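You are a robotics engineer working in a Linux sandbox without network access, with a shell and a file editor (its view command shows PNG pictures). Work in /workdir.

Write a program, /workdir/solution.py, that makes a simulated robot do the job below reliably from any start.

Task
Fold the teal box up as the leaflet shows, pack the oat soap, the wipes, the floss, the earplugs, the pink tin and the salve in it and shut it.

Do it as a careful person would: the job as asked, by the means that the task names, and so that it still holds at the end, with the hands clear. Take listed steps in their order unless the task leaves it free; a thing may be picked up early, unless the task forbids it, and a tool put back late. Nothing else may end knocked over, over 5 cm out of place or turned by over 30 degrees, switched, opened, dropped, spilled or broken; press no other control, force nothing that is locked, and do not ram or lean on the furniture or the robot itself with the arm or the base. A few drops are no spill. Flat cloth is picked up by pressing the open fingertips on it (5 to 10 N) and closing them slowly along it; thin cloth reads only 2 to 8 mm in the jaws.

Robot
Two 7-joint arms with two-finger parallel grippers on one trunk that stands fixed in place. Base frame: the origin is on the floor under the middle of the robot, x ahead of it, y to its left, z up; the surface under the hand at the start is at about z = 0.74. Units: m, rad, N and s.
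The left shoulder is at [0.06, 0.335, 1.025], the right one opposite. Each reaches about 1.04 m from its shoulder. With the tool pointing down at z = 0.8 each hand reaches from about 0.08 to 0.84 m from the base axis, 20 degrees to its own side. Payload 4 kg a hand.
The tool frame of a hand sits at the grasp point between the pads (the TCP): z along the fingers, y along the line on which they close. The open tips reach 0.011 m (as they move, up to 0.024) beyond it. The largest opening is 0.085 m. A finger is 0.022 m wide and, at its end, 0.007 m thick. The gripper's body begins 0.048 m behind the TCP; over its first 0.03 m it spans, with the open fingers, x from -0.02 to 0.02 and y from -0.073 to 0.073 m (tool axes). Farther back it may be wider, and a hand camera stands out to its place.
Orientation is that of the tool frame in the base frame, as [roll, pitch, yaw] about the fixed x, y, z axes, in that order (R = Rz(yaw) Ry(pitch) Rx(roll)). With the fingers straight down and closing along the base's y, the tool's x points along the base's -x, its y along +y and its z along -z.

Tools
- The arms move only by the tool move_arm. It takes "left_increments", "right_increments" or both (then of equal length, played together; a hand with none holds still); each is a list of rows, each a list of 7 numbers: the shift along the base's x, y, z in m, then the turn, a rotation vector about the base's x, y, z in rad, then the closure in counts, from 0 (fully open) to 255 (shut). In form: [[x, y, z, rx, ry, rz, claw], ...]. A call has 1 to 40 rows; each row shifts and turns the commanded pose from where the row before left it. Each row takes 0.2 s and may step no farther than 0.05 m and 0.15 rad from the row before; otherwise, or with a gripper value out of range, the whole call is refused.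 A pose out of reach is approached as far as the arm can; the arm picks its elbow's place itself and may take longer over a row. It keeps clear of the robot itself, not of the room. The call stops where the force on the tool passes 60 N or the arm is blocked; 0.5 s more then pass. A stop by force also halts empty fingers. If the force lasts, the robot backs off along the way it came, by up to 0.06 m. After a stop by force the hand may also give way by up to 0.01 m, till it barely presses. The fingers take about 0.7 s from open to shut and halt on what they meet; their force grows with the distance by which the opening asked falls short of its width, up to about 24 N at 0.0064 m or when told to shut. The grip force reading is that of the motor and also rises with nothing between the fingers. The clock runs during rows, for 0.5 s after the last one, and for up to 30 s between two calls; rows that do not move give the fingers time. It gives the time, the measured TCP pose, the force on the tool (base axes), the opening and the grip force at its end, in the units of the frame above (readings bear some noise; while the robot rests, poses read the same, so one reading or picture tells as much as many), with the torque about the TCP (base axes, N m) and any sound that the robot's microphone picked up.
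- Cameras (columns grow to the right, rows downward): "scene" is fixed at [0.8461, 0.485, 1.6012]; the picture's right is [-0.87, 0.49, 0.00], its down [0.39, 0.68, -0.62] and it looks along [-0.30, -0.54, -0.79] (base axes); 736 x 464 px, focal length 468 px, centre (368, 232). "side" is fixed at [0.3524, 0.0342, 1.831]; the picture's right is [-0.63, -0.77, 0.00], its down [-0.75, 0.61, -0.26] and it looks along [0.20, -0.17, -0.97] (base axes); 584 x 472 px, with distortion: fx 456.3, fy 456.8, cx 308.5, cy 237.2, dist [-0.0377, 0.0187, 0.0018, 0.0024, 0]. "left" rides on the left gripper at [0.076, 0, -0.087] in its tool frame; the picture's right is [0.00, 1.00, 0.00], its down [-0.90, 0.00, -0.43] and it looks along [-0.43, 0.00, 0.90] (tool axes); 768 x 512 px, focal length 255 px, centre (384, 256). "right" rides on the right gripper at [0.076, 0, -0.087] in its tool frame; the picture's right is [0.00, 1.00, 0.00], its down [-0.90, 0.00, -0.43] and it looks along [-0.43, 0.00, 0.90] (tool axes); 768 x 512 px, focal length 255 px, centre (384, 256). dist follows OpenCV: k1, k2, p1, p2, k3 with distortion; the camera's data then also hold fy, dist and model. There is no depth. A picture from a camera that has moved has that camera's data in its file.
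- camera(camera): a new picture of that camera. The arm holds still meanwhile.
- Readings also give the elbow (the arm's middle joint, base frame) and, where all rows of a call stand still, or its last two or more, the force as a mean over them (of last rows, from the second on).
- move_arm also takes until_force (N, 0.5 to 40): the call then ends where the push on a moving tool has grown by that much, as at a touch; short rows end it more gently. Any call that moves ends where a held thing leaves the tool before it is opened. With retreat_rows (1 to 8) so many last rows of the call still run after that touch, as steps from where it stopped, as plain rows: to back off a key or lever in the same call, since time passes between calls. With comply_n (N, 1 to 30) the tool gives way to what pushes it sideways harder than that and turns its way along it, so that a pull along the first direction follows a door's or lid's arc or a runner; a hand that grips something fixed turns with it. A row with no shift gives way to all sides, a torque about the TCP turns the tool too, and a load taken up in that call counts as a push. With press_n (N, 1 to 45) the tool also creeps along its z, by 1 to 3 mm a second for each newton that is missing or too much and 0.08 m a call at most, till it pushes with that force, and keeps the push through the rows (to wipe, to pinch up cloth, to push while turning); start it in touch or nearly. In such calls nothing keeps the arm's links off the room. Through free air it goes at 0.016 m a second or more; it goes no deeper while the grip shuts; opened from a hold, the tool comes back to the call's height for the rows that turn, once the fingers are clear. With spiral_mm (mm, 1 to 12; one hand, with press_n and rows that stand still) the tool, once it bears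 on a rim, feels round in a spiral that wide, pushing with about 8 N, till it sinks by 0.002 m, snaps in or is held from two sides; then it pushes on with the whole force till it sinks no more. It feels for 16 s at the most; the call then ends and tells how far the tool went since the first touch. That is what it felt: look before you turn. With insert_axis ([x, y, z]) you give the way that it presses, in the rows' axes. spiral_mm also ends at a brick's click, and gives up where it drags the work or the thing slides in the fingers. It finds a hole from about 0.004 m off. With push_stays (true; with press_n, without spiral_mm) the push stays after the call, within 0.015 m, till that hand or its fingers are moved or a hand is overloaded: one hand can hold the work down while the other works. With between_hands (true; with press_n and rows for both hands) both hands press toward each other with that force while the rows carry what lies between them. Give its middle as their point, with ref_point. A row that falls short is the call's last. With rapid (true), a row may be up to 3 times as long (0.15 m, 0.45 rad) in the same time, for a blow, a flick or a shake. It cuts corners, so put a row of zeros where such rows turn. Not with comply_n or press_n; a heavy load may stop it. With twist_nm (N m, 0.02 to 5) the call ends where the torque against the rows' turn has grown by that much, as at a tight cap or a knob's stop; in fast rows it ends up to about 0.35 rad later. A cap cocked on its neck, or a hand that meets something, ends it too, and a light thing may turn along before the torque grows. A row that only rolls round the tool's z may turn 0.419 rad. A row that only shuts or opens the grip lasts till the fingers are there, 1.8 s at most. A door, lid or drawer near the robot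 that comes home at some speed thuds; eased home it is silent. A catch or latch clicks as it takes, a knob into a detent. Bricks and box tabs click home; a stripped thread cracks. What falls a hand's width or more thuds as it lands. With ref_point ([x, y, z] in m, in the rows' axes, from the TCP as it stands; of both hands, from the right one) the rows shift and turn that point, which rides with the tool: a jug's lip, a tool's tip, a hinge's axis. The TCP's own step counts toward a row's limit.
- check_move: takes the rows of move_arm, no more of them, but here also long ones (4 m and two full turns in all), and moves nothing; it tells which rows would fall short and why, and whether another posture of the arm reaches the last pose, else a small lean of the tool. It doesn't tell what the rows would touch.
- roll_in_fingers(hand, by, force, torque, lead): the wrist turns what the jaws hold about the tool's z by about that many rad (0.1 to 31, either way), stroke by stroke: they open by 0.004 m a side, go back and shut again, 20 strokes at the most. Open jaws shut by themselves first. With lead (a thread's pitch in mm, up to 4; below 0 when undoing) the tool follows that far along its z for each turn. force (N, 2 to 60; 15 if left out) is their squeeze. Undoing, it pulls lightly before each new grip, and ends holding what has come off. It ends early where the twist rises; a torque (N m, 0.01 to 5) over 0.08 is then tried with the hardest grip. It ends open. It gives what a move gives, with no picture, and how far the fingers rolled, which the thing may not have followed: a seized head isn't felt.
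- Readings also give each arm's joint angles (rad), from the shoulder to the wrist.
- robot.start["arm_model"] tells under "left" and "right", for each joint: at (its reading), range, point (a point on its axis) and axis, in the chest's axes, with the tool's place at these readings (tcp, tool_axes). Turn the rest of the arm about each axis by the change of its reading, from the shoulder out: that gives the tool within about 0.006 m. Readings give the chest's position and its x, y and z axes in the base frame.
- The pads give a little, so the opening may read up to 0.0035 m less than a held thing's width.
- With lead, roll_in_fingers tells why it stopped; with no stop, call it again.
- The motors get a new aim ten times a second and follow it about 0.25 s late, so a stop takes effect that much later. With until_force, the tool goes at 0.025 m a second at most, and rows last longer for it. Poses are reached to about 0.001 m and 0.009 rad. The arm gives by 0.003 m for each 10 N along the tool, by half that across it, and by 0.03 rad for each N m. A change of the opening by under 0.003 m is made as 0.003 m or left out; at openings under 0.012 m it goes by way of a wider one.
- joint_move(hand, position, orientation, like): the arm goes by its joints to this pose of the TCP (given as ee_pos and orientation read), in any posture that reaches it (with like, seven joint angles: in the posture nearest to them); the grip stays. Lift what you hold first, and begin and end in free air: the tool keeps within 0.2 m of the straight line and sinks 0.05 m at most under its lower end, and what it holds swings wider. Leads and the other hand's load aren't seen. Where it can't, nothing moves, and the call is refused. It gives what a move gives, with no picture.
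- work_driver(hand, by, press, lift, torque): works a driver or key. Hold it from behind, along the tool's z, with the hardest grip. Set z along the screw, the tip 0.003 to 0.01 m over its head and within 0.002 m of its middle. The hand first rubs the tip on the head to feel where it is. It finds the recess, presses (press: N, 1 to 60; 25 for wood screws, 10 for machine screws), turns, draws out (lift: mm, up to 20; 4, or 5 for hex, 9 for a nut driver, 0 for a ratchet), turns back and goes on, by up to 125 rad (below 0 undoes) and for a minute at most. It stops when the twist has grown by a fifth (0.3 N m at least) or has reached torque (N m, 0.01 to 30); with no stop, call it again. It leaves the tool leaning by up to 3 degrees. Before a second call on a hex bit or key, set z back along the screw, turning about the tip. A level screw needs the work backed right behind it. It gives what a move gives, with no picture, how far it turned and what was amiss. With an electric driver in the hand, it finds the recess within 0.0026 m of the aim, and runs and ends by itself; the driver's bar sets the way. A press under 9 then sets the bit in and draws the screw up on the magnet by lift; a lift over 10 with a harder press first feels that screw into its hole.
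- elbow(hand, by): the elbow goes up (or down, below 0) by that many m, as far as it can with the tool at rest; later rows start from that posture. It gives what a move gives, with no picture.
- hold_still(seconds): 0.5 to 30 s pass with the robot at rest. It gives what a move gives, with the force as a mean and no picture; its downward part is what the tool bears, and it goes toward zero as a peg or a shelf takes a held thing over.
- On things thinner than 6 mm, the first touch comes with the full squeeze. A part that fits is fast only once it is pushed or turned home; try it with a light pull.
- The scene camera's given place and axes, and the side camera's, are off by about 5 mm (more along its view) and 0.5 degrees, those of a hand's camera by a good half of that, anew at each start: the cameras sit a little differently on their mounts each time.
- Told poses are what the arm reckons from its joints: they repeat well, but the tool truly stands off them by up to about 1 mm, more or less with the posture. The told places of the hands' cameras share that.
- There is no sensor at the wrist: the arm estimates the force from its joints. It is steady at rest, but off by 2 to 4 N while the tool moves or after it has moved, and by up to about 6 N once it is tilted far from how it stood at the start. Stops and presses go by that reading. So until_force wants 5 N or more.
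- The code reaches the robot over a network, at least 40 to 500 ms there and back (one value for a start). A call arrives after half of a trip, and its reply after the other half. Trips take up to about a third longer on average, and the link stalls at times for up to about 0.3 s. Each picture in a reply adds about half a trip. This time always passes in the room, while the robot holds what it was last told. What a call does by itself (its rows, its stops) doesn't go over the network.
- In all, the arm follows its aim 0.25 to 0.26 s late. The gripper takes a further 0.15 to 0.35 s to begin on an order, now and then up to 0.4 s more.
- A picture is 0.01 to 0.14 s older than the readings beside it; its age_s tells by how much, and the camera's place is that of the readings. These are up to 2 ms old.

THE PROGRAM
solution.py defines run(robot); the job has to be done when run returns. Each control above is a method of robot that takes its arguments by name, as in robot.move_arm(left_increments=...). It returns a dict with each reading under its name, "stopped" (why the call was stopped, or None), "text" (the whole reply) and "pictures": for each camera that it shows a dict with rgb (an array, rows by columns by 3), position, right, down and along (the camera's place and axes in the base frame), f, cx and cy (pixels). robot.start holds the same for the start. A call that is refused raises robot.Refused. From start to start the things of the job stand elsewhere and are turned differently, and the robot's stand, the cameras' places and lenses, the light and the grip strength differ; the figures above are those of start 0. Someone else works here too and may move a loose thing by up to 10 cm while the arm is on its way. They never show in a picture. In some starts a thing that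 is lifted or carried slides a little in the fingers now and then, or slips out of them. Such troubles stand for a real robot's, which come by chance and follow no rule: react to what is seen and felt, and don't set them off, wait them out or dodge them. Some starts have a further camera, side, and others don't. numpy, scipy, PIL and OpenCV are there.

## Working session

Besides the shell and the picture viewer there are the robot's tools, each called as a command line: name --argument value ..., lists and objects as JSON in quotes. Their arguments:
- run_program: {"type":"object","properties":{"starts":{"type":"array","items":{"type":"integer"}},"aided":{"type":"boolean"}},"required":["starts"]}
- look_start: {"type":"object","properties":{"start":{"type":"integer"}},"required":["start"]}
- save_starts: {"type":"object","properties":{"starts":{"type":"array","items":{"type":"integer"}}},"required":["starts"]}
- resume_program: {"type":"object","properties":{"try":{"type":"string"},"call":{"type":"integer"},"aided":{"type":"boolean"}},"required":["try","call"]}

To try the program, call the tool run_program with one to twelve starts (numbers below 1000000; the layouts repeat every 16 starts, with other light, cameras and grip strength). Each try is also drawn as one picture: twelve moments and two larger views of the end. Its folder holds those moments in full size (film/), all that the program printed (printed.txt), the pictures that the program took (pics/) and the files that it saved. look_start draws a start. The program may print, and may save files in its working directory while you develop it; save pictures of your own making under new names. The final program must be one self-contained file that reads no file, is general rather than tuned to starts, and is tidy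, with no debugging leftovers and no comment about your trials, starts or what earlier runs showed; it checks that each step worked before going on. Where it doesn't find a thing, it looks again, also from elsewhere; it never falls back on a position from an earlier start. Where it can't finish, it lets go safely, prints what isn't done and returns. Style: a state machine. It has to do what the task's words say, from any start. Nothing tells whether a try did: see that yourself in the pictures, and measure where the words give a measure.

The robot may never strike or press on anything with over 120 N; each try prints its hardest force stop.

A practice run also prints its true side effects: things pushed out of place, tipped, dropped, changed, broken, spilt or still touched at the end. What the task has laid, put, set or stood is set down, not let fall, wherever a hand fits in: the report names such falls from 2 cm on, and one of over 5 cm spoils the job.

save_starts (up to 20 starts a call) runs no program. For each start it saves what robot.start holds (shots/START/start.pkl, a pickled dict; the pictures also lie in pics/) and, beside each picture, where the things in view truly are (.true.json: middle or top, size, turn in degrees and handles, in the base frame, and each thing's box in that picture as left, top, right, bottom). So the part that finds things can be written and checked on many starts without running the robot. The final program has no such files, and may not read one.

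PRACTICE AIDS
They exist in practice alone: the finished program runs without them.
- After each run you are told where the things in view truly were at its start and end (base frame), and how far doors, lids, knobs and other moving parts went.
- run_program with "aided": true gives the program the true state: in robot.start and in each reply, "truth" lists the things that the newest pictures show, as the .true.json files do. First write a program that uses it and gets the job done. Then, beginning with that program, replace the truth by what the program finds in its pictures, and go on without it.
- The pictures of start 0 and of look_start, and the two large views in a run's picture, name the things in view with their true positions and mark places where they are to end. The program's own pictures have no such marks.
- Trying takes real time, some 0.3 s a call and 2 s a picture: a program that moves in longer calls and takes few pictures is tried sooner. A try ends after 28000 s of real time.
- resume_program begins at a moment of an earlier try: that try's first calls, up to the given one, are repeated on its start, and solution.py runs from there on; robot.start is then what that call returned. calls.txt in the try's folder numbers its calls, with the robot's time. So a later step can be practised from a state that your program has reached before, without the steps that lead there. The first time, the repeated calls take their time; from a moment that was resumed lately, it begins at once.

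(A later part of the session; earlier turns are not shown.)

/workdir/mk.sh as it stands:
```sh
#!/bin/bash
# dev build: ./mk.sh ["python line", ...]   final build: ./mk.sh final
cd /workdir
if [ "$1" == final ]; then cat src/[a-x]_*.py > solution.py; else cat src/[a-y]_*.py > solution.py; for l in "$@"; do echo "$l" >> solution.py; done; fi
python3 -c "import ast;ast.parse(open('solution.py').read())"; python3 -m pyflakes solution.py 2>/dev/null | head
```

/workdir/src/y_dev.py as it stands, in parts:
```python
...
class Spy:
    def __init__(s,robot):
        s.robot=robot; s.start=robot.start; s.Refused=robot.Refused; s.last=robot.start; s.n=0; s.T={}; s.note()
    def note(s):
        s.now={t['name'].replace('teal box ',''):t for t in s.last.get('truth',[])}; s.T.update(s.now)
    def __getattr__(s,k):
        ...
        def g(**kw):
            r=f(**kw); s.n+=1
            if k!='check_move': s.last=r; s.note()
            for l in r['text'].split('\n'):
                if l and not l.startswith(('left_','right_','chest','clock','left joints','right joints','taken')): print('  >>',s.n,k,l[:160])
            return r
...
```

```bash
cd /workdir && cat src/g_pack.py src/h_job.py
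```

```text
# ---------------------------------------------------------------- moving the things

CARRYING_HEIGHT = 0.028
TIP_OVERLAP = 0.012
CORRIDOR_X, BEHIND_LID_Y = -0.162, 0.31


def hand_hull(gap):
    """Points on the outside of a hand and its camera, in tool axes."""
    ends = [((0.011, gap / 2 + 0.007, tip_reach(gap)), (0.02, gap / 2 + 0.033, -0.03)),
            ((-0.011, gap / 2 + 0.007, tip_reach(gap)), (-0.02, gap / 2 + 0.033, -0.03)),
            ((0.02, 0.073, -0.05), (-0.02, 0.073, -0.05)), ((0.088, 0.022, -0.08), (0.097, 0.022, -0.11)),
            ((-0.058, 0.015, -0.08), (-0.058, 0.015, -0.13)), ((0.07, 0.045, -0.14), (-0.04, 0.04, -0.16))]
    half = np.vstack([np.linspace(first, last, 4) for first, last in ends])
    return np.vstack([half, half * (1, -1, 1)])


@dataclass(frozen=True)
class Grasp:
    """A way to take a thing. fit_to_pack: the hand is upright and closes across the thing's width."""
    hand: str
    grip: Grip
    width: float
    fit_to_pack: bool


class Packer:
    """Finds the things, moves them out of the way and packs them."""

    def __init__(self, box, table, sightings):
        self.box, self.arms, self.table, self.sightings = box, box.arms, table, sightings
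        self.packed = set()

    def hand_for(self, thing):
        return "left" if self.sightings[thing].place[1] > 0 else "right"

    def local(self, place):
        return self.box.frame.from_base(place)

    def travel(self, hand, grip):
        """Goes there empty-handed, high over the box."""
        self.box.go(hand, *self.box.over(hand, grip, LOOKING_HEIGHT if self.box.standing else 0.10), grip)

    def obstacle_heights(self, points, but):
        """How high the leaflet, the box and the other things stand under these points."""
        heights = np.clip(2 * (points[:, 0] - self.table.depth_at(points[:, 1])), 0, None)
        for thing, sighting in self.sightings.items():
            if thing is not but:
                within = np.abs(turned(points - sighting.place, -sighting.yaw)) < np.divide(sighting.size[:2], 2) + 0.004
                heights = np.maximum(heights, within.all(axis=1) * (sighting.size[2] + 0.004))
        if self.box.standing:
            x, y, _ = self.local(points).T
            heights = np.maximum(heights, (np.abs(x) < 0.096) * (y > -0.082) * (y < 0.235) * np.where(y < 0.075, 0.06, 0.185))
        return heights

    def plan_grasp(self, thing, hand):
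        """The plainest grasp that the arm reaches and that keeps the hand clear of everything else."""
        sighting, frame = self.sightings[thing], self.box.frame
        x, y, _ = self.local(sighting.place)
        disc = thing.round and sighting.size == thing.size
        options = []
        for turn in range(0, 360, 15 if disc else 90):
            heading = (frame.yaw if disc else sighting.yaw) + turn
            spin = (side_of_robot(hand) * (heading - frame.yaw)) % 360
            along = np.array([cos(heading), sin(heading), 0]) @ frame.axes
            crosswise = not disc and turn % 180 != 0
            width = sighting.size[0 if crosswise else 1]
            for lean, shift in product((0, -10, 10, -20, 20, -30, 30), (0, -0.008, 0.008)):
                grip = Grip(x + shift * along[0], y + shift * along[1], max(sighting.size[2] - TIP_OVERLAP, 0.005), spin,
                            lean * along[0], lean * along[1], min(width + 0.024, MAX_GAP))
                if 70 <= spin <= 290 and all(within_reach(hand, frame, grip.moved(z=up)) for up in (0, 0.05)):
                    place, axes = tool_pose(hand, frame, grip)
                    hull = place + hand_hull(grip.gap) @ axes.T
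                    clashes = np.sum(hull[:, 2] - TABLE_Z < self.obstacle_heights(hull, thing))
                    cost = 100 * clashes + abs(lean) + 25 * crosswise + 2000 * abs(shift) + abs(spin - 180) / 50
                    options.append((cost, Grasp(hand, grip, width, not (lean or crosswise or shift))))
        if not options:
            raise Trouble(f"the {thing.name} is out of reach")
        return min(options, key=lambda option: option[0])[1]

    def look_for(self, thing, hand):
        """Looks where the thing was last seen: from straight above, then from higher up and from aside."""
        x, y, _ = self.local(self.sightings[thing].place)
        sizes = sorted({(*sorted(np.delete(thing.size, up))[::-1], thing.size[up]) for up in range(3)})
        for height, aside, span in ((0.13, 0.0, 0.12), (0.24, 0.06, 0.2), (0.26, -0.06, 0.3)):
            if self.box.standing and abs(x) < 0.25 and -0.05 < y < BEHIND_LID_Y + 0.05:
                height = max(height, LOOKING_HEIGHT)
            options = [Grip(x + 0.06 + height * sin(lean), y + aside, height, lean_x=lean, gap=MAX_GAP) for lean in (0, 15, 30)]
            self.travel(hand, next((g for g in options if within_reach(hand, self.box.frame, g)), options[-1]))
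            sighting = sight_thing(self.arms.view(hand), thing, self.sightings[thing].place, span,
                                   allowed=self.table.holds, sizes=sizes)
            if sighting:
                self.sightings[thing] = sighting
                return
        raise Missing(f"the {thing.name} is not to be seen")

    def pick(self, thing):
        """Takes the thing, after a last look from right above it. Gives the grasp."""
        for _ in range(3):
            hand = self.hand_for(thing)
            self.box.stand_by(self.box.other(hand))
            self.look_for(thing, hand)
            seen, grasp = self.sightings[thing], self.plan_grasp(thing, hand)
            hover = grasp.grip.but(z=seen.size[2] + 0.035, gap=MAX_GAP)
            self.box.go(hand, *self.box.over(hand, hover, 0.06), hover)
            again = sight_thing(self.arms.view(hand), thing, seen.place, 0.01, sizes=[seen.size])
            if again and np.linalg.norm(again.place - seen.place) < 0.007:
                break
        else:
            raise Trouble(f"the {thing.name} does not lie still")
        self.box.go(hand, grasp.grip.but(z=seen.size[2] + 0.008))
        self.box.go(hand, grasp.grip, until_force=12)
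        self.box.go(hand, grasp.grip.but(gap=0))
        if abs(self.arms.opening(hand) - grasp.width) > 0.007:
            raise Trouble(f"the {thing.name} is not in the jaws")
        return grasp

    def carry(self, thing, grasp, path):
        """Carries the held thing. Wherever that ends, it is to be looked for under the hand."""
        try:
            self.box.go(grasp.hand, *[grip.but(gap=0) for grip in path], step=0.03)
        finally:
            place = self.arms.pose(grasp.hand)[0]
            self.sightings[thing] = replace(self.sightings[thing], place=np.array([*place[:2], self.sightings[thing].place[2]]))
        if self.arms.opening(grasp.hand) < grasp.width - 0.01:
            raise Trouble(f"the {thing.name} slipped out of the jaws")

    def set_down(self, grasp, grip):
        hand = grasp.hand
        self.box.go(hand, grip.but(gap=0), until_force=12)
        opened = grip.but(gap=self.arms.opening(hand) + 0.008)
        self.box.go(hand, opened)
        self.box.go(hand, opened.but(z=0.075))

    def way_to(self, start, goal):
        """The path for a held thing, low over the table and round the standing lid's far side."""
        low = start.z + CARRYING_HEIGHT
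        corners = []
        if self.box.standing and start.y > 0.07 and goal.y < 0.07:
            corners = [(start.x, max(start.y, BEHIND_LID_Y)), (CORRIDOR_X, BEHIND_LID_Y)] if start.x > -0.15 else []
            corners += [(CORRIDOR_X, min(start.y, BEHIND_LID_Y)), (CORRIDOR_X, 0.03)]
        line = np.array([(start.x, start.y), *corners, (goal.x, goal.y)])
        along = np.concatenate([[0], np.cumsum(np.linalg.norm(np.diff(line, axis=0), axis=1))])
        path = [start.but(z=low)]
        for distance in np.linspace(0, along[-1], int(along[-1] / 0.02) + 2):
            x, y = (np.interp(distance, along, part) for part in line.T)
            apart = max(abs(x) - 0.093, -0.078 - y, y - 0.075) if self.box.standing else 1
            spin = np.interp(distance, (0, min(along[-1], 0.15) + 1e-6), (start.spin, goal.spin))
            path.append(start.but(x=x, y=y, spin=spin, z=np.interp(apart, (0.045, 0.065), (start.z + RIM_Z + 0.012, low))))
        path[0] = path[0].but(z=path[1].z)
        return path

    def park(self, thing, grasp, is_free):
        """Sets the held thing down at the nearest roomy place for which is_free holds."""
        here = self.sightings[thing].place
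        places = self.table.roomy_places()
        fine = is_free(places) & (places[:, 0] < 0.70) & (places[:, 1] * side_of_robot(grasp.hand) > 0.12)
        fine &= self.table.depth_at(places[:, 1]) - places[:, 0] > 0.10
        for other, sighting in self.sightings.items():
            fine &= (np.linalg.norm(places - sighting.place, axis=1) > 0.095) | (other is thing)
        if not fine.any():
            self.set_down(grasp, grasp.grip)
            raise Trouble(f"there is no room for the {thing.name}")
        x, y, _ = self.local(places[fine][np.argmin(np.linalg.norm(places[fine] - here, axis=1))])
        goal = grasp.grip.but(x=x, y=y)
        self.carry(thing, grasp, self.way_to(grasp.grip, goal))
        self.set_down(grasp, goal)

    def away_from_box(self, places):
        x, y, _ = self.local(places).T
        return (np.abs(x) > 0.2) | (y < -0.2) | (y > BEHIND_LID_Y + 0.03)

    def pack(self, thing):
        """Puts the thing in its place in the box, or first where it can be taken as that needs."""
        grasp = self.pick(thing)
        if not grasp.fit_to_pack:
            self.park(thing, grasp, self.away_from_box)
            return
        x, y = thing.slot
        slot = Grip(x, y, grasp.grip.z + CARD, lean_y=-5 * np.sign(y))
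        self.carry(thing, grasp, [*self.way_to(grasp.grip, slot), slot.but(z=grasp.grip.z + RIM_Z + 0.012)])
        self.set_down(grasp, slot)
        view = self.box.locate_walls(grasp.hand)
        self.packed = {thing for thing in THINGS if self.shows_in_box(view, thing)}

    def shows_in_box(self, view, thing):
        sighting = sight_thing(view, thing, self.box.frame.to_base([*thing.slot, 0]), 0.08, floor=TABLE_Z + CARD)
        if sighting and (np.abs(self.local(sighting.place)[:2]) < (0.08, 0.06)).all():
            self.sightings[thing] = sighting
            return True
        return False

# ---------------------------------------------------------------- the job

class Job:
    """The state machine. Each state does one step, checks it, and gives the state that comes next."""
    TRIES = 4

    def __init__(self, robot):
        self.robot, self.arms = robot, Arms(robot)
        self.box = self.table = self.packer = None

    def overview(self, stations):
        """Views of the whole table from both hands, at stations given as (x, y, height, lean)."""
        views = []
        for x, y, height, lean in stations:
            self.arms.go(ROOM, {hand: [Grip(-x, -y * side_of_robot(hand), height, lean_x=lean, gap=MAX_GAP)]
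                                for hand in HANDS})
            views += [self.arms.view(hand) for hand in HANDS]
        return views

    def find_things(self, views, table, things):
        found = {}
        for stations in ((), ((0.5, 0.38, 0.3, 8),), ((0.48, 0.16, 0.3, 8), (0.62, 0.36, 0.26, 20))):
            views = self.overview(stations) or views
            for thing in set(things) - set(found):
                seen = [sight_thing(view, thing, (0.6, 0.0), (0.35, 0.7), allowed=table.holds) for view in views]
                if any(seen):
                    found[thing] = max(filter(None, seen), key=lambda sighting: sighting.score)
            if len(found) == len(things):
                return found
        raise Trouble("not found: " + ", ".join(thing.name for thing in things if thing not in found))

    def get_ready(self):
        """turn the hands into their working posture"""
        for hand in HANDS:
            self.arms.unwind(hand, ROOM, Grip(-0.42, -0.24 * side_of_robot(hand), 0.36))
        return self.survey

    def survey(self):
        """find the blank, the table's edges and the things"""
        views = self.overview(((0.42, 0.24, 0.36, 0), (0.6, 0.24, 0.36, 15)))
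        outline = flat_edges(OUTLINE)
        pose, share = outline.fit(views, outline.search(views, (0.57, 0.0), (0.25, 0.4), range(0, 360, 3)))
        if share < 0.5:
            views += self.overview(((0.5, 0.15, 0.3, 8),))
            pose, share = outline.fit(views, outline.search(views, (0.57, 0.0), (0.25, 0.4), range(0, 360, 3)))
        if share < 0.5:
            raise Trouble("the blank is not to be seen")
        self.box, self.table = Folder(self.arms, pose), Table(views, pose)
        self.packer = Packer(self.box, self.table, self.find_things(views, self.table, THINGS))
        self.table.take_off(self.packer.sightings.values())
        return self.make_room

    def working_pose(self):
        """Where the blank is best folded: across the table, between its near edge and the leaflet."""
        mirror = self.box.frame.mirror
        y = 0.08 * mirror
        depth = self.table.depth_at(y - mirror * np.linspace(-0.16, 0.32, 25)).min()
        x = max(min(max(0.52, self.table.near + 0.14), depth - 0.21), self.table.near + 0.11)
        yaw = self.box.pose[2]
        return np.array([x, y, 180 * np.round(yaw / 180)])

    def out_of_the_way(self, places, margin=0.045):
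        """Whether things at these places are clear of the blank on its way to be folded, and of the hands there."""
        goal, outline = self.working_pose(), flat_edges(OUTLINE).points[::3]
        swept = np.vstack([pose[:2] + turned(outline, pose[2]) for pose in np.linspace(self.box.pose, goal, 12)])
        x, y, _ = frame_of(goal).from_base(places).T
        apart = np.minimum(np.maximum.reduce([np.abs(x) - 0.18, -0.135 - y, y - 0.26]),
                           np.maximum.reduce([np.abs(x) - 0.03, -0.265 - y, y - 0.385]))
        return np.minimum(cKDTree(swept).query(places[:, :2])[0], apart) > margin

    def make_room(self):
        """move the things that are in the way"""
        for thing in THINGS:
            if not self.out_of_the_way(self.packer.sightings[thing].place[None])[0]:
                self.packer.park(thing, self.packer.pick(thing), lambda places: self.out_of_the_way(places, 0.06))
                return self.make_room
        return self.place_blank

    def place_blank(self):
        """slide the blank to where it is folded"""
        box, hand = self.box, self.box.front
        box.locate(OUTLINE)
        goal = self.working_pose()
        if (np.abs(goal - box.pose) < (0.008, 0.02, 2.5)).all():
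            return self.calibrate
        if not self.out_of_the_way(np.array([seen.place for seen in self.packer.sightings.values()]), 0.035).all():
            return self.make_room
        on_floor = Grip(0, 0.02, CARD, gap=0.075)
        box.go(hand, *box.over(hand, on_floor), on_floor.moved(z=0.004))
        box.look_again(box.back, OUTLINE)
        box.go(hand, on_floor.pushing(z=-14))
        box.pose = goal
        box.go(hand, on_floor.pushing(z=-14), step=0.012)
        box.go(hand, on_floor.moved(z=0.01))
        return self.place_blank

    def calibrate(self):
        """work out from several views of the blank how the hands' cameras sit"""
        box, views = self.box, []
        for x, y, height, spin, lean in ((0.12, 0.2, 0.3, 180, 0), (-0.06, 0.2, 0.3, 180, 12), (0, 0.2, 0.24, 90, 0),
                                         (0, 0.13, 0.22, 270, 0)):
            box.move({hand: [Grip(x, 0.06 + box.side_of(hand) * y, height, spin, lean, gap=MAX_GAP)] for hand in HANDS})
            views += [self.arms.view(hand) for hand in HANDS]
        box.pose, share = flat_edges(OUTLINE).fit(views, box.pose, list(self.arms.mounts.values()))
        if share < 0.8:
            raise Trouble("the views of the blank do not agree")
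        return self.sides

    def sides(self):
        """fold the sides up"""
        self.box.fold_sides()
        return self.ears

    def ears(self):
        """turn the four ears in"""
        self.box.fold_ears()
        return self.front_wall

    def front_wall(self):
        """raise the front wall, roll it over the ears and lock its tabs"""
        self.box.fold_front_wall()
        return self.lid_flaps

    def lid_flaps(self):
        """fold the lid's wings and flap up"""
        self.box.fold_lid_flaps()
        return self.back_wall

    def back_wall(self):
        """raise the back wall"""
        self.box.raise_back_wall()
        self.box.locate_walls(self.box.front)
        return self.pack

    def pack(self):
        """pack the things"""
        for thing in THINGS:
            if thing not in self.packer.packed:
                self.packer.pack(thing)
                return self.pack
        return self.shut

    def shut(self):
        """shut the lid"""
        self.box.shut()
        return None

    def let_go(self):
        """Takes the push off both hands, opens what is held and lifts them clear."""
        frame = self.box.frame if self.box else ROOM
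        for hand in HANDS:
            self.arms.resume(hand)
            here = self.arms.grip(hand, frame)
            loose = here.but(gap=min(self.arms.opening(hand) + 0.01, MAX_GAP)) if here.gap < self.arms.opening(hand) - 0.004 else here
            self.arms.move(frame, {hand: [loose]})
            self.arms.move(frame, {hand: [loose.but(z=max(loose.z, LOOKING_HEIGHT))]})

    def run(self, state=None):
        state, failures, visits = state or self.get_ready, Counter(), Counter()
        while state:
            visits[state] += 1
            try:
                state = self.step(state)
            except (Trouble, self.robot.Refused) as trouble:
                print(f"While about to {state.__doc__}: {trouble}")
                self.let_go()
                failures[state] += 1
            if state and (failures[state] >= self.TRIES or visits[state] >= 24):
                print(f"Not done: {state.__doc__}, and what comes after that.")
                return
        print("The box is folded, packed and shut.")

    def step(self, state):
        return state()


def run(robot):
    Job(robot).run()
```

```bash
cd /workdir && python3 - <<'E'
s=open('src/y_dev.py').read()
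s=s.replace("""    def note(s):
        s.now={t['name'].replace('teal box ',''):t for t in s.last.get('truth',[])}; s.T.update(s.now)""","""    def note(s,r=None):
        r=r or s.last
        if r.get('truth'): s.now={t['name'].replace('teal box ',''):t for t in r['truth']}; s.T.update(s.now)""")
s=s.replace("s.n=0; s.T={}; s.note()","s.n=0; s.T={}; s.now={}; s.note()")
s=s.replace("            if k!='check_move': s.last=r; s.note()","            if 'clock' in r: s.last=r\n            s.note(r)")
open('src/y_dev.py','w').write(s)
E
./mk.sh && cat ll
```

```text
#!/bin/bash
cd /workdir; n=${1:-$(ls runs|tail -1|cut -c1-3)}; for d in runs/${n}_*; do echo == $d; sed "s/  */ /g; s/\[ /[/g" $d/log.txt | cut -c1-200; done
```

run_program --starts '[13]' --aided true

```text
start 13: the program ran to its end; ended at 374 s after 189 calls; force stops 0; side effects: none; picture: runs/041_start13/film.png
truly, at the start (base frame, m): teal box middle [0.581, 0.1, 0.741], turned -177.0 degrees; oat soap middle [0.484, 0.487, 0.75], turned 178.0 degrees; teal box inside top [0.581, 0.098, 0.743], turned -177.0 degrees; wipes middle [0.79, 0.367, 0.749], turned -132.0 degrees; floss middle [0.663, 0.41, 0.748], turned 49.0 degrees; earplugs middle [0.589, -0.312, 0.75], turned 154.0 degrees; pink tin middle [0.458, -0.235, 0.749], turned -106.0 degrees; salve middle [0.703, -0.246, 0.749], turned -96.0 degrees; teal box right lid wing middle [0.486, -0.111, 0.741], turned to 0.0 degrees (shut 90.0, open 0.0); teal box lid middle [0.593, -0.101, 0.741], turned to 0.0 degrees (shut 90.0, open 0.0); teal box lid flap middle [0.599, -0.195, 0.741], turned to 0.0 degrees (shut 90.0, open 0.0); teal box right back ear middle [0.469, -0.01, 0.741], turned to 0.0 degrees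 (shut 90.0, open 0.0); teal box back wall middle [0.587, -0.003, 0.741], turned to -0.0 degrees (shut 90.0, open 0.0); teal box left lid wing middle [0.7, -0.098, 0.741], turned to 0.0 degrees (shut 90.0, open 0.0); teal box inner wall middle [0.571, 0.262, 0.741], turned to -0.0 degrees (shut 90.0, open 0.0); teal box wall top middle [0.573, 0.233, 0.741], turned to -0.0 degrees (shut 90.0, open 0.0)
truly, at the end (base frame, m): teal box middle [0.558, -0.059, 0.742], turned 180.0 degrees; oat soap middle [0.484, 0.487, 0.75], turned 178.0 degrees; teal box inside top [0.558, -0.061, 0.743], turned 180.0 degrees; wipes middle [0.79, 0.367, 0.749], turned -132.0 degrees; floss middle [0.663, 0.41, 0.748], turned 49.0 degrees; earplugs middle [0.587, -0.393, 0.75], turned -180.0 degrees; pink tin middle [0.49, -0.397, 0.749], turned -98.0 degrees; salve middle [0.715, -0.278, 0.749], turned -69.0 degrees; teal box left side middle [0.654, -0.059, 0.768], turned to 78.7 degrees (shut 90.0, open 0.0); teal box left front ear middle [0.665, 0.041, 0.765], turned to -21.3 degrees (shut 90.0, open 0.0); teal box inner wall middle [0.558, 0.085, 0.788], turned to 36.1 degrees (shut 90.0, open 0.0); teal box left back ear middle [0.666, -0.16, 0.765], turned to -23.7 degrees (shut 90.0, open 0.0); teal box wall top middle [0.558, 0.069, 0.764], turned to 0.7 degrees (shut 90.0, open 0.0); teal box front wall middle [0.558, 0.042, 0.752], turned to 23.1 degrees (shut 90.0, open 0.0); teal box right side middle [0.462, -0.059, 0.768], turned to 80.2 degrees (shut 90.0, open 0.0); teal box right back ear middle [0.448, -0.158, 0.765], turned to -28.2 degrees (shut 90.0, open 0.0)
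truly, parts that move: teal box right lid wing turns from 90 (shut) to 0 (open) degrees: 0 at the start, 0 to 0 on the way, 0 at the end; teal box lid turns from 90 (shut) to 0 (open) degrees: 0 at the start, -0.2 to 0.2 on the way, -0.1 at the end; teal box lid flap turns from 90 (shut) to 0 (open) degrees: 0 at the start, 0 to 0 on the way, 0 at the end; teal box right back ear turns from 90 (shut) to 0 (open) degrees: 0 at the start, -33 to 0.1 on the way, -28.2 at the end; teal box back wall turns from 90 (shut) to 0 (open) degrees: -0 at the start, -0.4 to 0.2 on the way, 0 at the end; teal box left lid wing turns from 90 (shut) to 0 (open) degrees: 0 at the start, 0 to 0 on the way, 0 at the end; teal box inner wall turns from 90 (shut) to 0 (open) degrees: -0 at the start, -0 to 84.1 on the way, 36.1 at the end; teal box wall top turns from 90 (shut) to 0 (open) degrees: -0 at the start, -0 to 15.4 on the way, 0.7 at the end
```

```bash
cd /workdir && ./ll | head -230
```

```text
== runs/041_start13
== get_ready call 0 t 0 [0.581, 0.1, 0.741] -177.0 t0 
== survey call 2 t 18 [0.581, 0.1, 0.741] -177.0 t0 
 # fit 4 [0.5796 0.0998 183.2101] 1.0 err [1.4 0.1] 0.2
== make_room call 8 t 22 [0.581, 0.1, 0.741] -177.0 t0 
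 # see earplugs [0.587 -0.312 0.75 ] 156 0.02 sc 1.42 err [-2. 0. 0.] tilt 0
 12 pick:8 r e[0 1 0] F[-1 0 0] g85 [0.581, 0.1, 0.741] -177.0 t0 
 # see earplugs [0.588 -0.312 0.75 ] 153 0.02 sc 1.26 err [-1. 0. 0.] tilt 0
 14 pick:14 r e[0 1 1] F[-1 0 0] g56 [0.581, 0.1, 0.741] -177.0 t0 
 15 pick:15 r e[1 1 0] F[0 0 -1] g56 [0.581, 0.1, 0.741] -177.0 t0 
 16 pick:16 r e[0 0 0] F[-1 0 0] g32 [0.581, 0.1, 0.741] -177.0 t0 
 17 carry:3 r e[1 0 1] F[1 1 0] g32 [0.581, 0.1, 0.741] -177.0 t0 
 18 set_down:2 r e[0 0 0] F[1 1 0] g32 [0.581, 0.1, 0.741] -177.0 t0 
 19 set_down:4 r e[0 0 1] F[1 1 0] g40 [0.581, 0.1, 0.741] -177.0 t0 
 20 set_down:5 r e[0 0 1] F[0 1 -1] g40 [0.581, 0.1, 0.741] -177.0 t0 
== make_room call 20 t 52 [0.581, 0.1, 0.741] -177.0 t0 
 # see pink tin [0.456 -0.236 0.749] 0 0.018 sc 1.50 err [-2. -1. 0.] tilt 0
 24 pick:8 r e[0 0 0] F[-1 1 0] g85 [0.581, 0.1, 0.741] -177.0 t0 
 # see pink tin [0.458 -0.236 0.749] 0 0.018 sc 1.39 err [-0. -1. 0.] tilt 0
 26 pick:14 r e[1 0 1] F[-1 2 0] g66 [0.581, 0.1, 0.741] -177.0 t0 
 27 pick:15 r e[0 0 0] F[1 1 0] g66 [0.581, 0.1, 0.741] -177.0 t0 
 28 pick:16 r e[0 0 1] F[2 1 0] g42 [0.581, 0.1, 0.741] -177.0 t0 
 29 carry:3 r e[0 0 1] F[0 0 0] g42 [0.581, 0.1, 0.741] -177.0 t0 
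 30 set_down:2 r e[0 0 1] F[-1 0 0] g42 [0.581, 0.1, 0.741] -177.0 t0 
 31 set_down:4 r e[0 0 1] F[-1 0 0] g50 [0.581, 0.1, 0.741] -177.0 t0 
 32 set_down:5 r e[0 0 0] F[1 1 -1] g50 [0.581, 0.1, 0.741] -177.0 t0 
== make_room call 32 t 72 [0.581, 0.1, 0.741] -177.0 t0 
== place_blank call 32 t 72 [0.581, 0.1, 0.741] -177.0 t0 
 # fit 2 [0.5812 0.0993 183.1298] 0.79 err [-0.1 0.7] 0.1
 36 place_blank:10 l e[0 1 0] F[1 0 2] g75 [0.581, 0.1, 0.741] -177.0 t0 
 # fit 1 [0.581 0.1002 183.0233] 0.6 err [-0.1 -0.2] 0.0
 38 place_blank:12 l e[1 0 2] F[3 0 15] g68 [0.581, 0.1, 0.741] -177.0 t0 
 >> 39 move_arm stopped in row 3 (left hand): the held thing left the tool; the commanded pose is now the measured one
 39 place_blank:14 l e[0 0 0] F[1 0 3] g74 [0.565, 0.088, 0.741] -177.0 t0 
While about to slide the blank to where it is folded: a hand did not get where it was sent: stopped in row 3 (left hand): the held thing left the tool; the commanded pose is now the measured one
== place_blank call 43 t 92 [0.565, 0.088, 0.741] -177.0 t0 
 # fit 2 [0.5646 0.0884 182.9174] 0.73 err [0.4 -0.4] -0.1
 47 place_blank:10 l e[0 0 -1] F[1 0 0] g75 [0.565, 0.088, 0.741] -177.0 t0 
 # fit 1 [0.5643 0.0891 182.9545] 0.53 err [0.6 -1.2] -0.0
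 49 place_blank:12 l e[0 -1 -1] F[2 -1 14] g76 [0.565, 0.088, 0.741] -177.0 t0 
 >> 50 move_arm stopped in row 1 (left hand): the held thing left the tool; the commanded pose is now the measured one
 50 place_blank:14 l e[0 0 0] F[1 -1 1] g75 [0.563, 0.085, 0.741] -178.0 t0 
While about to slide the blank to where it is folded: a hand did not get where it was sent: stopped in row 1 (left hand): the held thing left the tool; the commanded pose is now the measured one
== place_blank call 54 t 109 [0.563, 0.085, 0.741] -178.0 t0 
 # fit 2 [0.5629 0.0847 182.3647] 0.79 err [0.1 0.3] 0.4
== calibrate call 57 t 112 [0.563, 0.085, 0.741] -178.0 t0 
 # fit 8 [0.5633 0.0847 182.6127] 1.0 err [-0.2 0.4] 0.6 [-0.7 -1.4 -7.8 -5.7 4.3 -6.2] [0.5 -1.1 -3.7 0.4 1.2 -3.9]
== sides call 69 t 132 [0.563, 0.085, 0.741] -178.0 t0 
 # fit 2 [0.5639 0.0846 182.5699] 1.0 err [-0.8 0.4] 0.6
 73 hold:3 r e[-2 1 0] F[1 1 0] g0 [0.563, 0.085, 0.741] -178.0 t0 
 74 hold:4 r e[-1 2 -2] F[-2 0 33] g0 [0.563, 0.085, 0.741] -178.0 t0 
 # fit 1 [0.5637 0.0841 182.5869] 0.6 err [-0.7 0.9] 0.6
 76 raise_flap:8 l e[0 0 -2] F[1 -2 0] g0 [0.563, 0.085, 0.741] -178.0 t0 
 77 raise_flap:12 l e[0 0 -1] F[18 0 6] g0 r e[0 2 -2] F[-9 0 34] g0 [0.564, 0.085, 0.741] -178.0 t0 rs=39
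 78 raise_flap:15 l e[-2 -1 -3] F[5 0 0] g0 [0.564, 0.085, 0.741] -178.0 t0 rs=69
 79 raise_flap:17 l e[0 -1 0] F[0 0 0] g0 r e[-1 2 -2] F[-1 0 34] g0 [0.564, 0.085, 0.741] -178.0 t0 rs=32
 80 fold_over:6 l e[-2 0 0] F[5 1 3] g0 [0.564, 0.085, 0.741] -178.0 t0 rs=131
 81 fold_over:7 l e[1 -1 3] F[18 0 25] g0 [0.564, 0.085, 0.741] -178.0 t0 rbe=-33 rfe=-33 rs=150
 82 fold_over:9 l e[0 0 0] F[1 1 0] g0 [0.564, 0.085, 0.741] -178.0 t0 rbe=-30 rfe=-30 rs=81
 83 raise_flap:8 l e[-1 -1 0] F[0 -1 2] g0 [0.564, 0.085, 0.741] -178.0 t0 rbe=-30 rs=81
 84 raise_flap:12 l e[-1 -1 -3] F[-15 0 6] g0 r e[0 2 -2] F[6 1 34] g0 [0.563, 0.085, 0.741] -177.0 t0 ls=36 rbe=-30 rs=81
 85 raise_flap:15 l e[4 -1 -9] F[-5 1 2] g0 [0.563, 0.085, 0.741] -177.0 t0 ls=70 rbe=-30 rs=81
 86 raise_flap:17 l e[-1 0 0] F[3 0 1] g0 r e[0 2 -2] F[0 1 35] g0 [0.563, 0.085, 0.741] -177.0 t0 ls=33 rbe=-30 rs=81
 87 fold_over:6 l e[0 0 0] F[-2 -1 2] g0 [0.563, 0.085, 0.741] -177.0 t0 ls=129 rbe=-30 rs=81
 88 fold_over:7 l e[-1 0 3] F[-10 0 25] g0 [0.563, 0.085, 0.741] -177.0 t0 lbe=-28 lfe=-28 ls=148 rbe=-30 rs=81
 89 fold_over:9 l e[0 0 0] F[2 0 1] g0 [0.563, 0.085, 0.741] -177.0 t0 lbe=-24 lfe=-25 ls=79 rbe=-30 rs=81
== ears call 91 t 184 [0.563, 0.085, 0.741] -177.0 t0 lbe=-24 ls=79 rbe=-30 rs=81
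 # fit 2 [0.5627 0.084 182.8273] 1.0 err [-0.6 1. ] -0.2
 95 hold:3 l e[-1 0 0] F[3 0 0] g0 [0.562, 0.085, 0.742] -177.0 t0 lfe=-25 ls=79 rfe=-30 rs=81
 96 hold:4 l e[-1 0 -2] F[2 2 33] g0 [0.562, 0.085, 0.741] -177.0 t0 lfe=-25 ls=79 rfe=-30 rs=81
 # fit 1 [0.5623 0.0843 182.8265] 0.9 err [-0.3 0.7] -0.2
 # fit 2 [0.5624 0.0841 182.8334] 1.0 err [-0.3 0.9] -0.2
 101 hold:3 r e[-1 1 0] F[1 0 1] g0 [0.562, 0.085, 0.741] -177.0 t0 lbe=-24 ls=79 rbe=-30 rs=81
 102 hold:4 r e[-1 1 -2] F[0 -1 34] g0 [0.562, 0.085, 0.741] -177.0 t0 lbe=-24 ls=79 rbe=-30 rs=81
 # fit 1 [0.5626 0.0837 182.8345] 0.6 err [-0.5 1.3] -0.2
== front_wall call 103 t 206 [0.562, 0.085, 0.741] -177.0 t0 lbe=-24 ls=79 rbe=-30 rs=81
 # fit 2 [0.5622 0.0837 182.8413] 1.0 err [-0.2 0.4] -0.2
 107 hold:3 r e[-2 1 1] F[1 0 0] g0 [0.562, 0.084, 0.742] -177.0 t0 lbe=-24 ls=79 rbe=-29 rs=81
 108 hold:4 r e[0 2 -2] F[-1 -1 31] g0 [0.562, 0.084, 0.741] -177.0 t0 lbe=-24 ls=79 rbe=-29 rs=81
 # fit 1 [0.5614 0.0838 183.0575] 0.41 err [0.6 0.2] 0.1
 110 raise_flap:8 l e[0 0 0] F[1 0 3] g0 [0.562, 0.084, 0.741] -177.0 t0 lbe=-24 ls=79 rbe=-29 rs=81
 111 raise_flap:12 l e[0 0 0] F[1 -15 7] g0 r e[0 1 -2] F[-1 8 32] g0 [0.562, 0.084, 0.741] -177.0 t0 iw=22 lbe=-24 ls=79 rbe=-29 rs=81 wt=15
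 112 raise_flap:15 l e[3 -2 -7] F[2 -5 2] g0 [0.562, 0.084, 0.741] -177.0 t0 fw=5 iw=84 lfe=-24 ls=79 rfe=-29 rs=81 wt=14
 113 raise_flap:17 l e[-1 0 -1] F[2 1 0] g0 r e[0 2 -2] F[0 -1 32] g0 [0.562, 0.084, 0.741] -177.0 t0 iw=41 lbe=-24 ls=79 rbe=-29 rs=81 wt=2
 114 raise_front_wall:11 l e[-1 0 0] F[3 0 0] g0 [0.562, 0.084, 0.741] -177.0 t0 iw=41 lbe=-24 ls=79 rbe=-29 rs=81 wt=2
 115 raise_front_wall:12 l e[0 0 2] F[2 -2 1] g0 [0.562, 0.084, 0.741] -177.0 t0 fw=69 iw=79 lbe=-24 ls=79 rbe=-29 rs=81 wt=12
 116 raise_front_wall:13 l e[-1 1 0] F[3 0 -2] g0 [0.562, 0.084, 0.741] -177.0 t0 fw=33 iw=43 lbe=-24 ls=79 rbe=-29 rs=81 wt=3
 117 stand_sides_upright:5 l e[-1 1 0] F[4 1 0] g0 [0.562, 0.084, 0.741] -177.0 t0 fw=33 lbe=-24 ls=79 rbe=-29 rfe=-30 rs=95 wt=3
 118 stand_sides_upright:6 l e[0 0 -1] F[2 0 0] g0 [0.562, 0.084, 0.741] -177.0 t0 fw=33 lbe=-24 ls=79 rbe=-29 rfe=-30 rs=81 wt=3
 119 stand_sides_upright:5 l e[-1 0 -1] F[0 0 -1] g0 [0.562, 0.084, 0.741] -177.0 t0 fw=33 lbe=-24 lfe=-25 ls=91 rbe=-29 rs=81 wt=3
 120 stand_sides_upright:6 l e[0 1 -1] F[2 -1 0] g0 [0.562, 0.084, 0.741] -177.0 t0 fw=33 lbe=-24 lfe=-25 ls=79 rbe=-29 rs=81 wt=3
 121 stand_sides_upright:7 l e[0 0 -1] F[0 0 -1] g0 [0.562, 0.084, 0.741] -177.0 t0 fw=33 iw=43 lbe=-24 ls=79 rbe=-29 rs=81 wt=3
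 122 stand_sides_upright:9 r e[-2 1 2] F[0 1 1] g85 [0.562, 0.084, 0.742] -177.0 t0 fw=33 iw=43 lbe=-24 ls=79 rbe=-29 rs=81 wt=3
 123 stand_sides_upright:11 r e[-1 2 0] F[1 -1 0] g85 [0.562, 0.084, 0.742] -177.0 t0 fw=33 iw=43 lbe=-24 ls=79 rbe=-29 rs=81 wt=3
 124 stand_sides_upright:11 r e[-1 1 1] F[0 0 0] g78 [0.562, 0.084, 0.742] -177.0 t0 fw=33 iw=43 lbe=-24 ls=79 rbe=-29 rs=81 wt=3
 125 stand_sides_upright:11 r e[-1 1 0] F[0 0 0] g70 [0.562, 0.084, 0.742] -177.0 t0 fw=33 iw=43 lbe=-24 ls=79 rbe=-29 rs=81 wt=3
 126 stand_sides_upright:11 r e[3 3 -12] F[0 0 1] g70 [0.562, 0.084, 0.742] -177.0 t0 iw=43 lbe=-24 ls=79 rbe=-29 rs=81 wt=3
 127 roll_inner_wall:10 l e[-1 0 -1] F[3 0 -1] g0 [0.562, 0.084, 0.742] -177.0 t0 fw=33 iw=43 lbe=-24 lfe=-25 rbe=-29 rs=81 wt=3
 128 roll_inner_wall:11 l e[-1 0 -1] F[0 -1 0] g40 [0.564, -0.034, 0.742] -179.0 t0 fw=20 iw=42 lfe=-22 ls=78 rfe=-27 rs=80 wt=2
 129 roll_inner_wall:12 l e[0 0 -1] F[0 0 1] g36 [0.562, -0.049, 0.742] -180.0 t0 fw=23 iw=36 lfe=-22 ls=78 rfe=-25 rs=80
 130 roll_inner_wall:13 l e[-1 0 0] F[2 -1 2] g28 [0.562, -0.057, 0.742] 180.0 t0 fw=16 iw=36 lfe=-21 ls=78 rfe=-25 rs=80
 131 lock_inner_wall:7 l e[-1 0 0] F[1 0 0] g0 [0.562, -0.057, 0.742] 180.0 t0 fw=23 iw=36 lfe=-21 ls=78 rfe=-25 rs=80
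 132 lock_inner_wall:8 l e[3 -1 -11] F[2 -1 2] g0 [0.562, -0.057, 0.742] 180.0 t0 fw=23 iw=36 lfe=-21 ls=78 rfe=-25 rs=80
 133 lock_inner_wall:9 r e[-1 0 0] F[0 1 1] g0 [0.562, -0.057, 0.742] 180.0 t0 fw=23 iw=36 lfe=-21 ls=78 rbe=-29 rfe=-25 rs=80
 134 lock_inner_wall:10 r e[0 2 -5] F[0 1 0] g0 [0.562, -0.057, 0.742] 180.0 t0 fw=23 iw=36 lfe=-21 ls=78 rbe=-29 rfe=-25 rs=80
 135 lock_inner_wall:12 r e[7 9 -33] F[-1 0 1] g0 [0.562, -0.057, 0.742] 180.0 t0 fw=23 iw=36 lfe=-21 ls=78 rbe=-29 rfe=-25 rs=80
 136 lock_inner_wall:13 l e[4 -1 -11] F[4 -1 18] g0 [0.562, -0.057, 0.742] 180.0 t0 fw=23 iw=36 lfe=-21 ls=78 rbe=-29 rfe=-25 rs=80
 137 lock_inner_wall:14 l e[-1 1 0] F[1 -1 -1] g0 [0.562, -0.057, 0.742] 180.0 t0 fw=23 iw=36 lfe=-21 ls=78 rbe=-29 rfe=-25 rs=80
 138 lock_inner_wall:15 l e[-1 1 0] F[1 -1 -1] g30 [0.562, -0.057, 0.742] 180.0 t0 fw=23 iw=36 lfe=-21 ls=78 rbe=-29 rfe=-25 rs=80
 139 lock_inner_wall:18 r e[4 6 -21] F[-1 0 0] g0 [0.562, -0.057, 0.742] 180.0 t0 fw=23 iw=36 lfe=-21 ls=78 rbe=-29 rfe=-25 rs=80
 140 lock_inner_wall:19 l e[0 0 0] F[1 -1 -1] g0 [0.562, -0.057, 0.742] 180.0 t0 fw=23 iw=36 lfe=-21 ls=78 rbe=-29 rfe=-25 rs=80
 141 lock_inner_wall:12 r e[8 9 -32] F[0 0 1] g0 [0.562, -0.057, 0.742] 180.0 t0 fw=23 iw=36 lfe=-21 ls=78 rbe=-29 rfe=-25 rs=80
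 142 lock_inner_wall:13 l e[4 -1 -11] F[3 0 18] g0 [0.562, -0.057, 0.742] 180.0 t0 fw=23 iw=36 lfe=-21 ls=78 rbe=-29 rfe=-25 rs=80
 143 lock_inner_wall:14 l e[0 0 -1] F[4 0 -2] g0 [0.562, -0.057, 0.742] 180.0 t0 fw=23 iw=36 lfe=-21 ls=78 rbe=-29 rfe=-25 rs=80
 144 lock_inner_wall:15 l e[0 0 0] F[3 0 -2] g30 [0.562, -0.057, 0.742] 180.0 t0 fw=23 iw=36 lfe=-21 ls=78 rbe=-29 rfe=-25 rs=80
 145 lock_inner_wall:18 r e[5 7 -21] F[-1 0 0] g0 [0.562, -0.057, 0.742] 180.0 t0 fw=23 iw=36 lfe=-21 ls=78 rbe=-29 rfe=-25 rs=80
 146 lock_inner_wall:19 l e[-1 0 0] F[3 0 -1] g0 [0.562, -0.057, 0.742] 180.0 t0 fw=23 iw=36 lfe=-21 ls=78 rbe=-29 rfe=-25 rs=80
 147 lock_inner_wall:12 r e[7 9 -33] F[-1 -1 1] g0 [0.562, -0.057, 0.742] 180.0 t0 fw=23 iw=36 lfe=-21 ls=78 rbe=-29 rfe=-25 rs=80
 148 lock_inner_wall:13 l e[4 -1 -11] F[1 0 18] g0 [0.562, -0.057, 0.742] 180.0 t0 fw=23 iw=36 lfe=-21 ls=78 rbe=-29 rfe=-25 rs=80
 149 lock_inner_wall:14 l e[0 1 0] F[2 0 -4] g0 [0.562, -0.057, 0.742] 180.0 t0 fw=23 iw=36 lfe=-21 ls=78 rbe=-29 rfe=-25 rs=80
 150 lock_inner_wall:15 l e[0 0 0] F[2 0 -3] g30 [0.562, -0.057, 0.742] 180.0 t0 fw=23 iw=36 lfe=-21 ls=78 rbe=-29 rfe=-25 rs=80
 151 lock_inner_wall:18 r e[5 7 -21] F[-1 0 0] g0 [0.562, -0.057, 0.742] 180.0 t0 fw=23 iw=36 lfe=-21 ls=78 rbe=-29 rfe=-25 rs=80
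 152 lock_inner_wall:19 l e[-1 0 0] F[1 -1 -2] g0 [0.562, -0.057, 0.742] 180.0 t0 fw=23 iw=36 lfe=-21 ls=78 rbe=-29 rfe=-25 rs=80
 153 lock_inner_wall:20 l e[-1 1 0] F[1 0 -2] g30 [0.562, -0.057, 0.742] 180.0 t0 fw=23 iw=36 lfe=-21 ls=78 rbe=-29 rfe=-25 rs=80
 154 lock_inner_wall:21 r e[-1 1 1] F[0 0 -1] g0 [0.562, -0.057, 0.742] 180.0 t0 fw=23 iw=36 lfe=-21 ls=78 rfe=-25 rs=80
 155 lock_inner_wall:22 l e[-1 0 0] F[3 0 -2] g30 [0.562, -0.057, 0.742] 180.0 t0 fw=23 iw=36 lfe=-21 ls=78 rbe=-29 rfe=-25 rs=80
 # fit 2 [0.5886 0.0727 174.0639] 0.14 err [-13. -131.7] -5.9
 # fit 2 [0.5624 -0.0581 179.8293] 1.0 err [-0.4 1.1] -0.2
 # fit 2 [0.5621 -0.0582 179.8871] 0.99 err [-0.1 1.2] -0.1
While about to raise the front wall, roll it over the ears and lock its tabs: the front wall's tabs do not hold
== front_wall call 165 t 335 [0.562, -0.057, 0.742] 180.0 t0 fw=23 iw=36 rbe=-29 rfe=-25
 # fit 2 [0.562 -0.0581 179.8814] 1.0 err [-0. 1.1] -0.1
 169 hold:3 r e[1 -1 0] F[0 0 0] g0 [0.562, -0.057, 0.742] 180.0 t0 fw=23 lbe=-24 ls=78 rbe=-29 rfe=-25 rs=80
 170 hold:4 r e[1 1 -2] F[-1 0 34] g0 [0.562, -0.057, 0.741] 180.0 t0 fw=23 lbe=-24 ls=79 rbe=-29 rs=81
 # fit 1 [0.5614 -0.0578 180.1881] 0.41 err [0.6 0.8] 0.2
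 172 stand_sides_upright:5 l e[0 1 0] F[3 0 1] g0 [0.562, -0.057, 0.741] 180.0 t0 fw=23 lbe=-24 ls=79 rbe=-29 rfe=-25 rs=93
 173 stand_sides_upright:6 l e[0 1 1] F[0 0 0] g0 [0.562, -0.057, 0.741] 180.0 t0 fw=23 lbe=-24 ls=79 rbe=-29 rfe=-25 rs=81
 >> 174 move_arm left hand out of reach, approached as far as the arm can: row 10 (row 10: joint 4 at its end (1 is at the shoulder); short by 0.006 m and 0.0 rad)
 174 stand_sides_upright:5 l e[0 0 0] F[3 1 1] g0 [0.562, -0.057, 0.741] 180.0 t0 fw=23 lbe=-24 lfe=-21 ls=79 rbe=-29 rs=81
While about to raise the front wall, roll it over the ears and lock its tabs: a hand did not get where it was sent: out of reach
 >> 176 move_arm left hand out of reach, approached as far as the arm can: row 1 (row 1: joint 4 at its end (1 is at the shoulder); short by 0.025 m and 0.0 rad)
== front_wall call 178 t 358 [0.558, -0.059, 0.742] 180.0 t0 fw=23 iw=36 lbe=-24 lfe=-21 ls=79 rs=80
 >> 179 move_arm left hand out of reach, approached as far as the arm can: row 2 (row 2: joint 4 at its end (1 is at the shoulder); short by 0.021 m and 0.0 rad)
While about to raise the front wall, roll it over the ears and lock its tabs: a hand did not get where it was sent: out of reach
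 >> 181 move_arm left hand out of reach, approached as far as the arm can: row 1 (row 1: joint 4 at its end (1 is at the shoulder); short by 0.025 m and 0.0 rad)
== front_wall call 183 t 366 [0.558, -0.059, 0.742] 180.0 t0 fw=23 iw=36 lbe=-24 lfe=-21 ls=79 rs=80
 >> 184 move_arm left hand out of reach, approached as far as the arm can: row 2 (row 2: joint 4 at its end (1 is at the shoulder); short by 0.021 m and 0.0 rad)
While about to raise the front wall, roll it over the ears and lock its tabs: a hand did not get where it was sent: out of reach
 >> 186 move_arm left hand out of reach, approached as far as the arm can: row 1 (row 1: joint 4 at its end (1 is at the shoulder); short by 0.017 m and 0.0 rad)
Not done: raise the front wall, roll it over the ears and lock its tabs, and what comes after that.
END 189 373 [0.558, -0.059, 0.742] 180.0 t0 fw=23 iw=36 lbe=-24 lfe=-21 ls=79 rbe=-28 rs=80
 oat soap [74. -546.] 0.75 0
 wipes [-232. -426.] 0.749 0
 floss [-105. -469.] 0.748 0
 earplugs [-29. 334.] 0.75 0
 pink tin [68. 338.] 0.749 0
 salve [-157. 219.] 0.749 0
```

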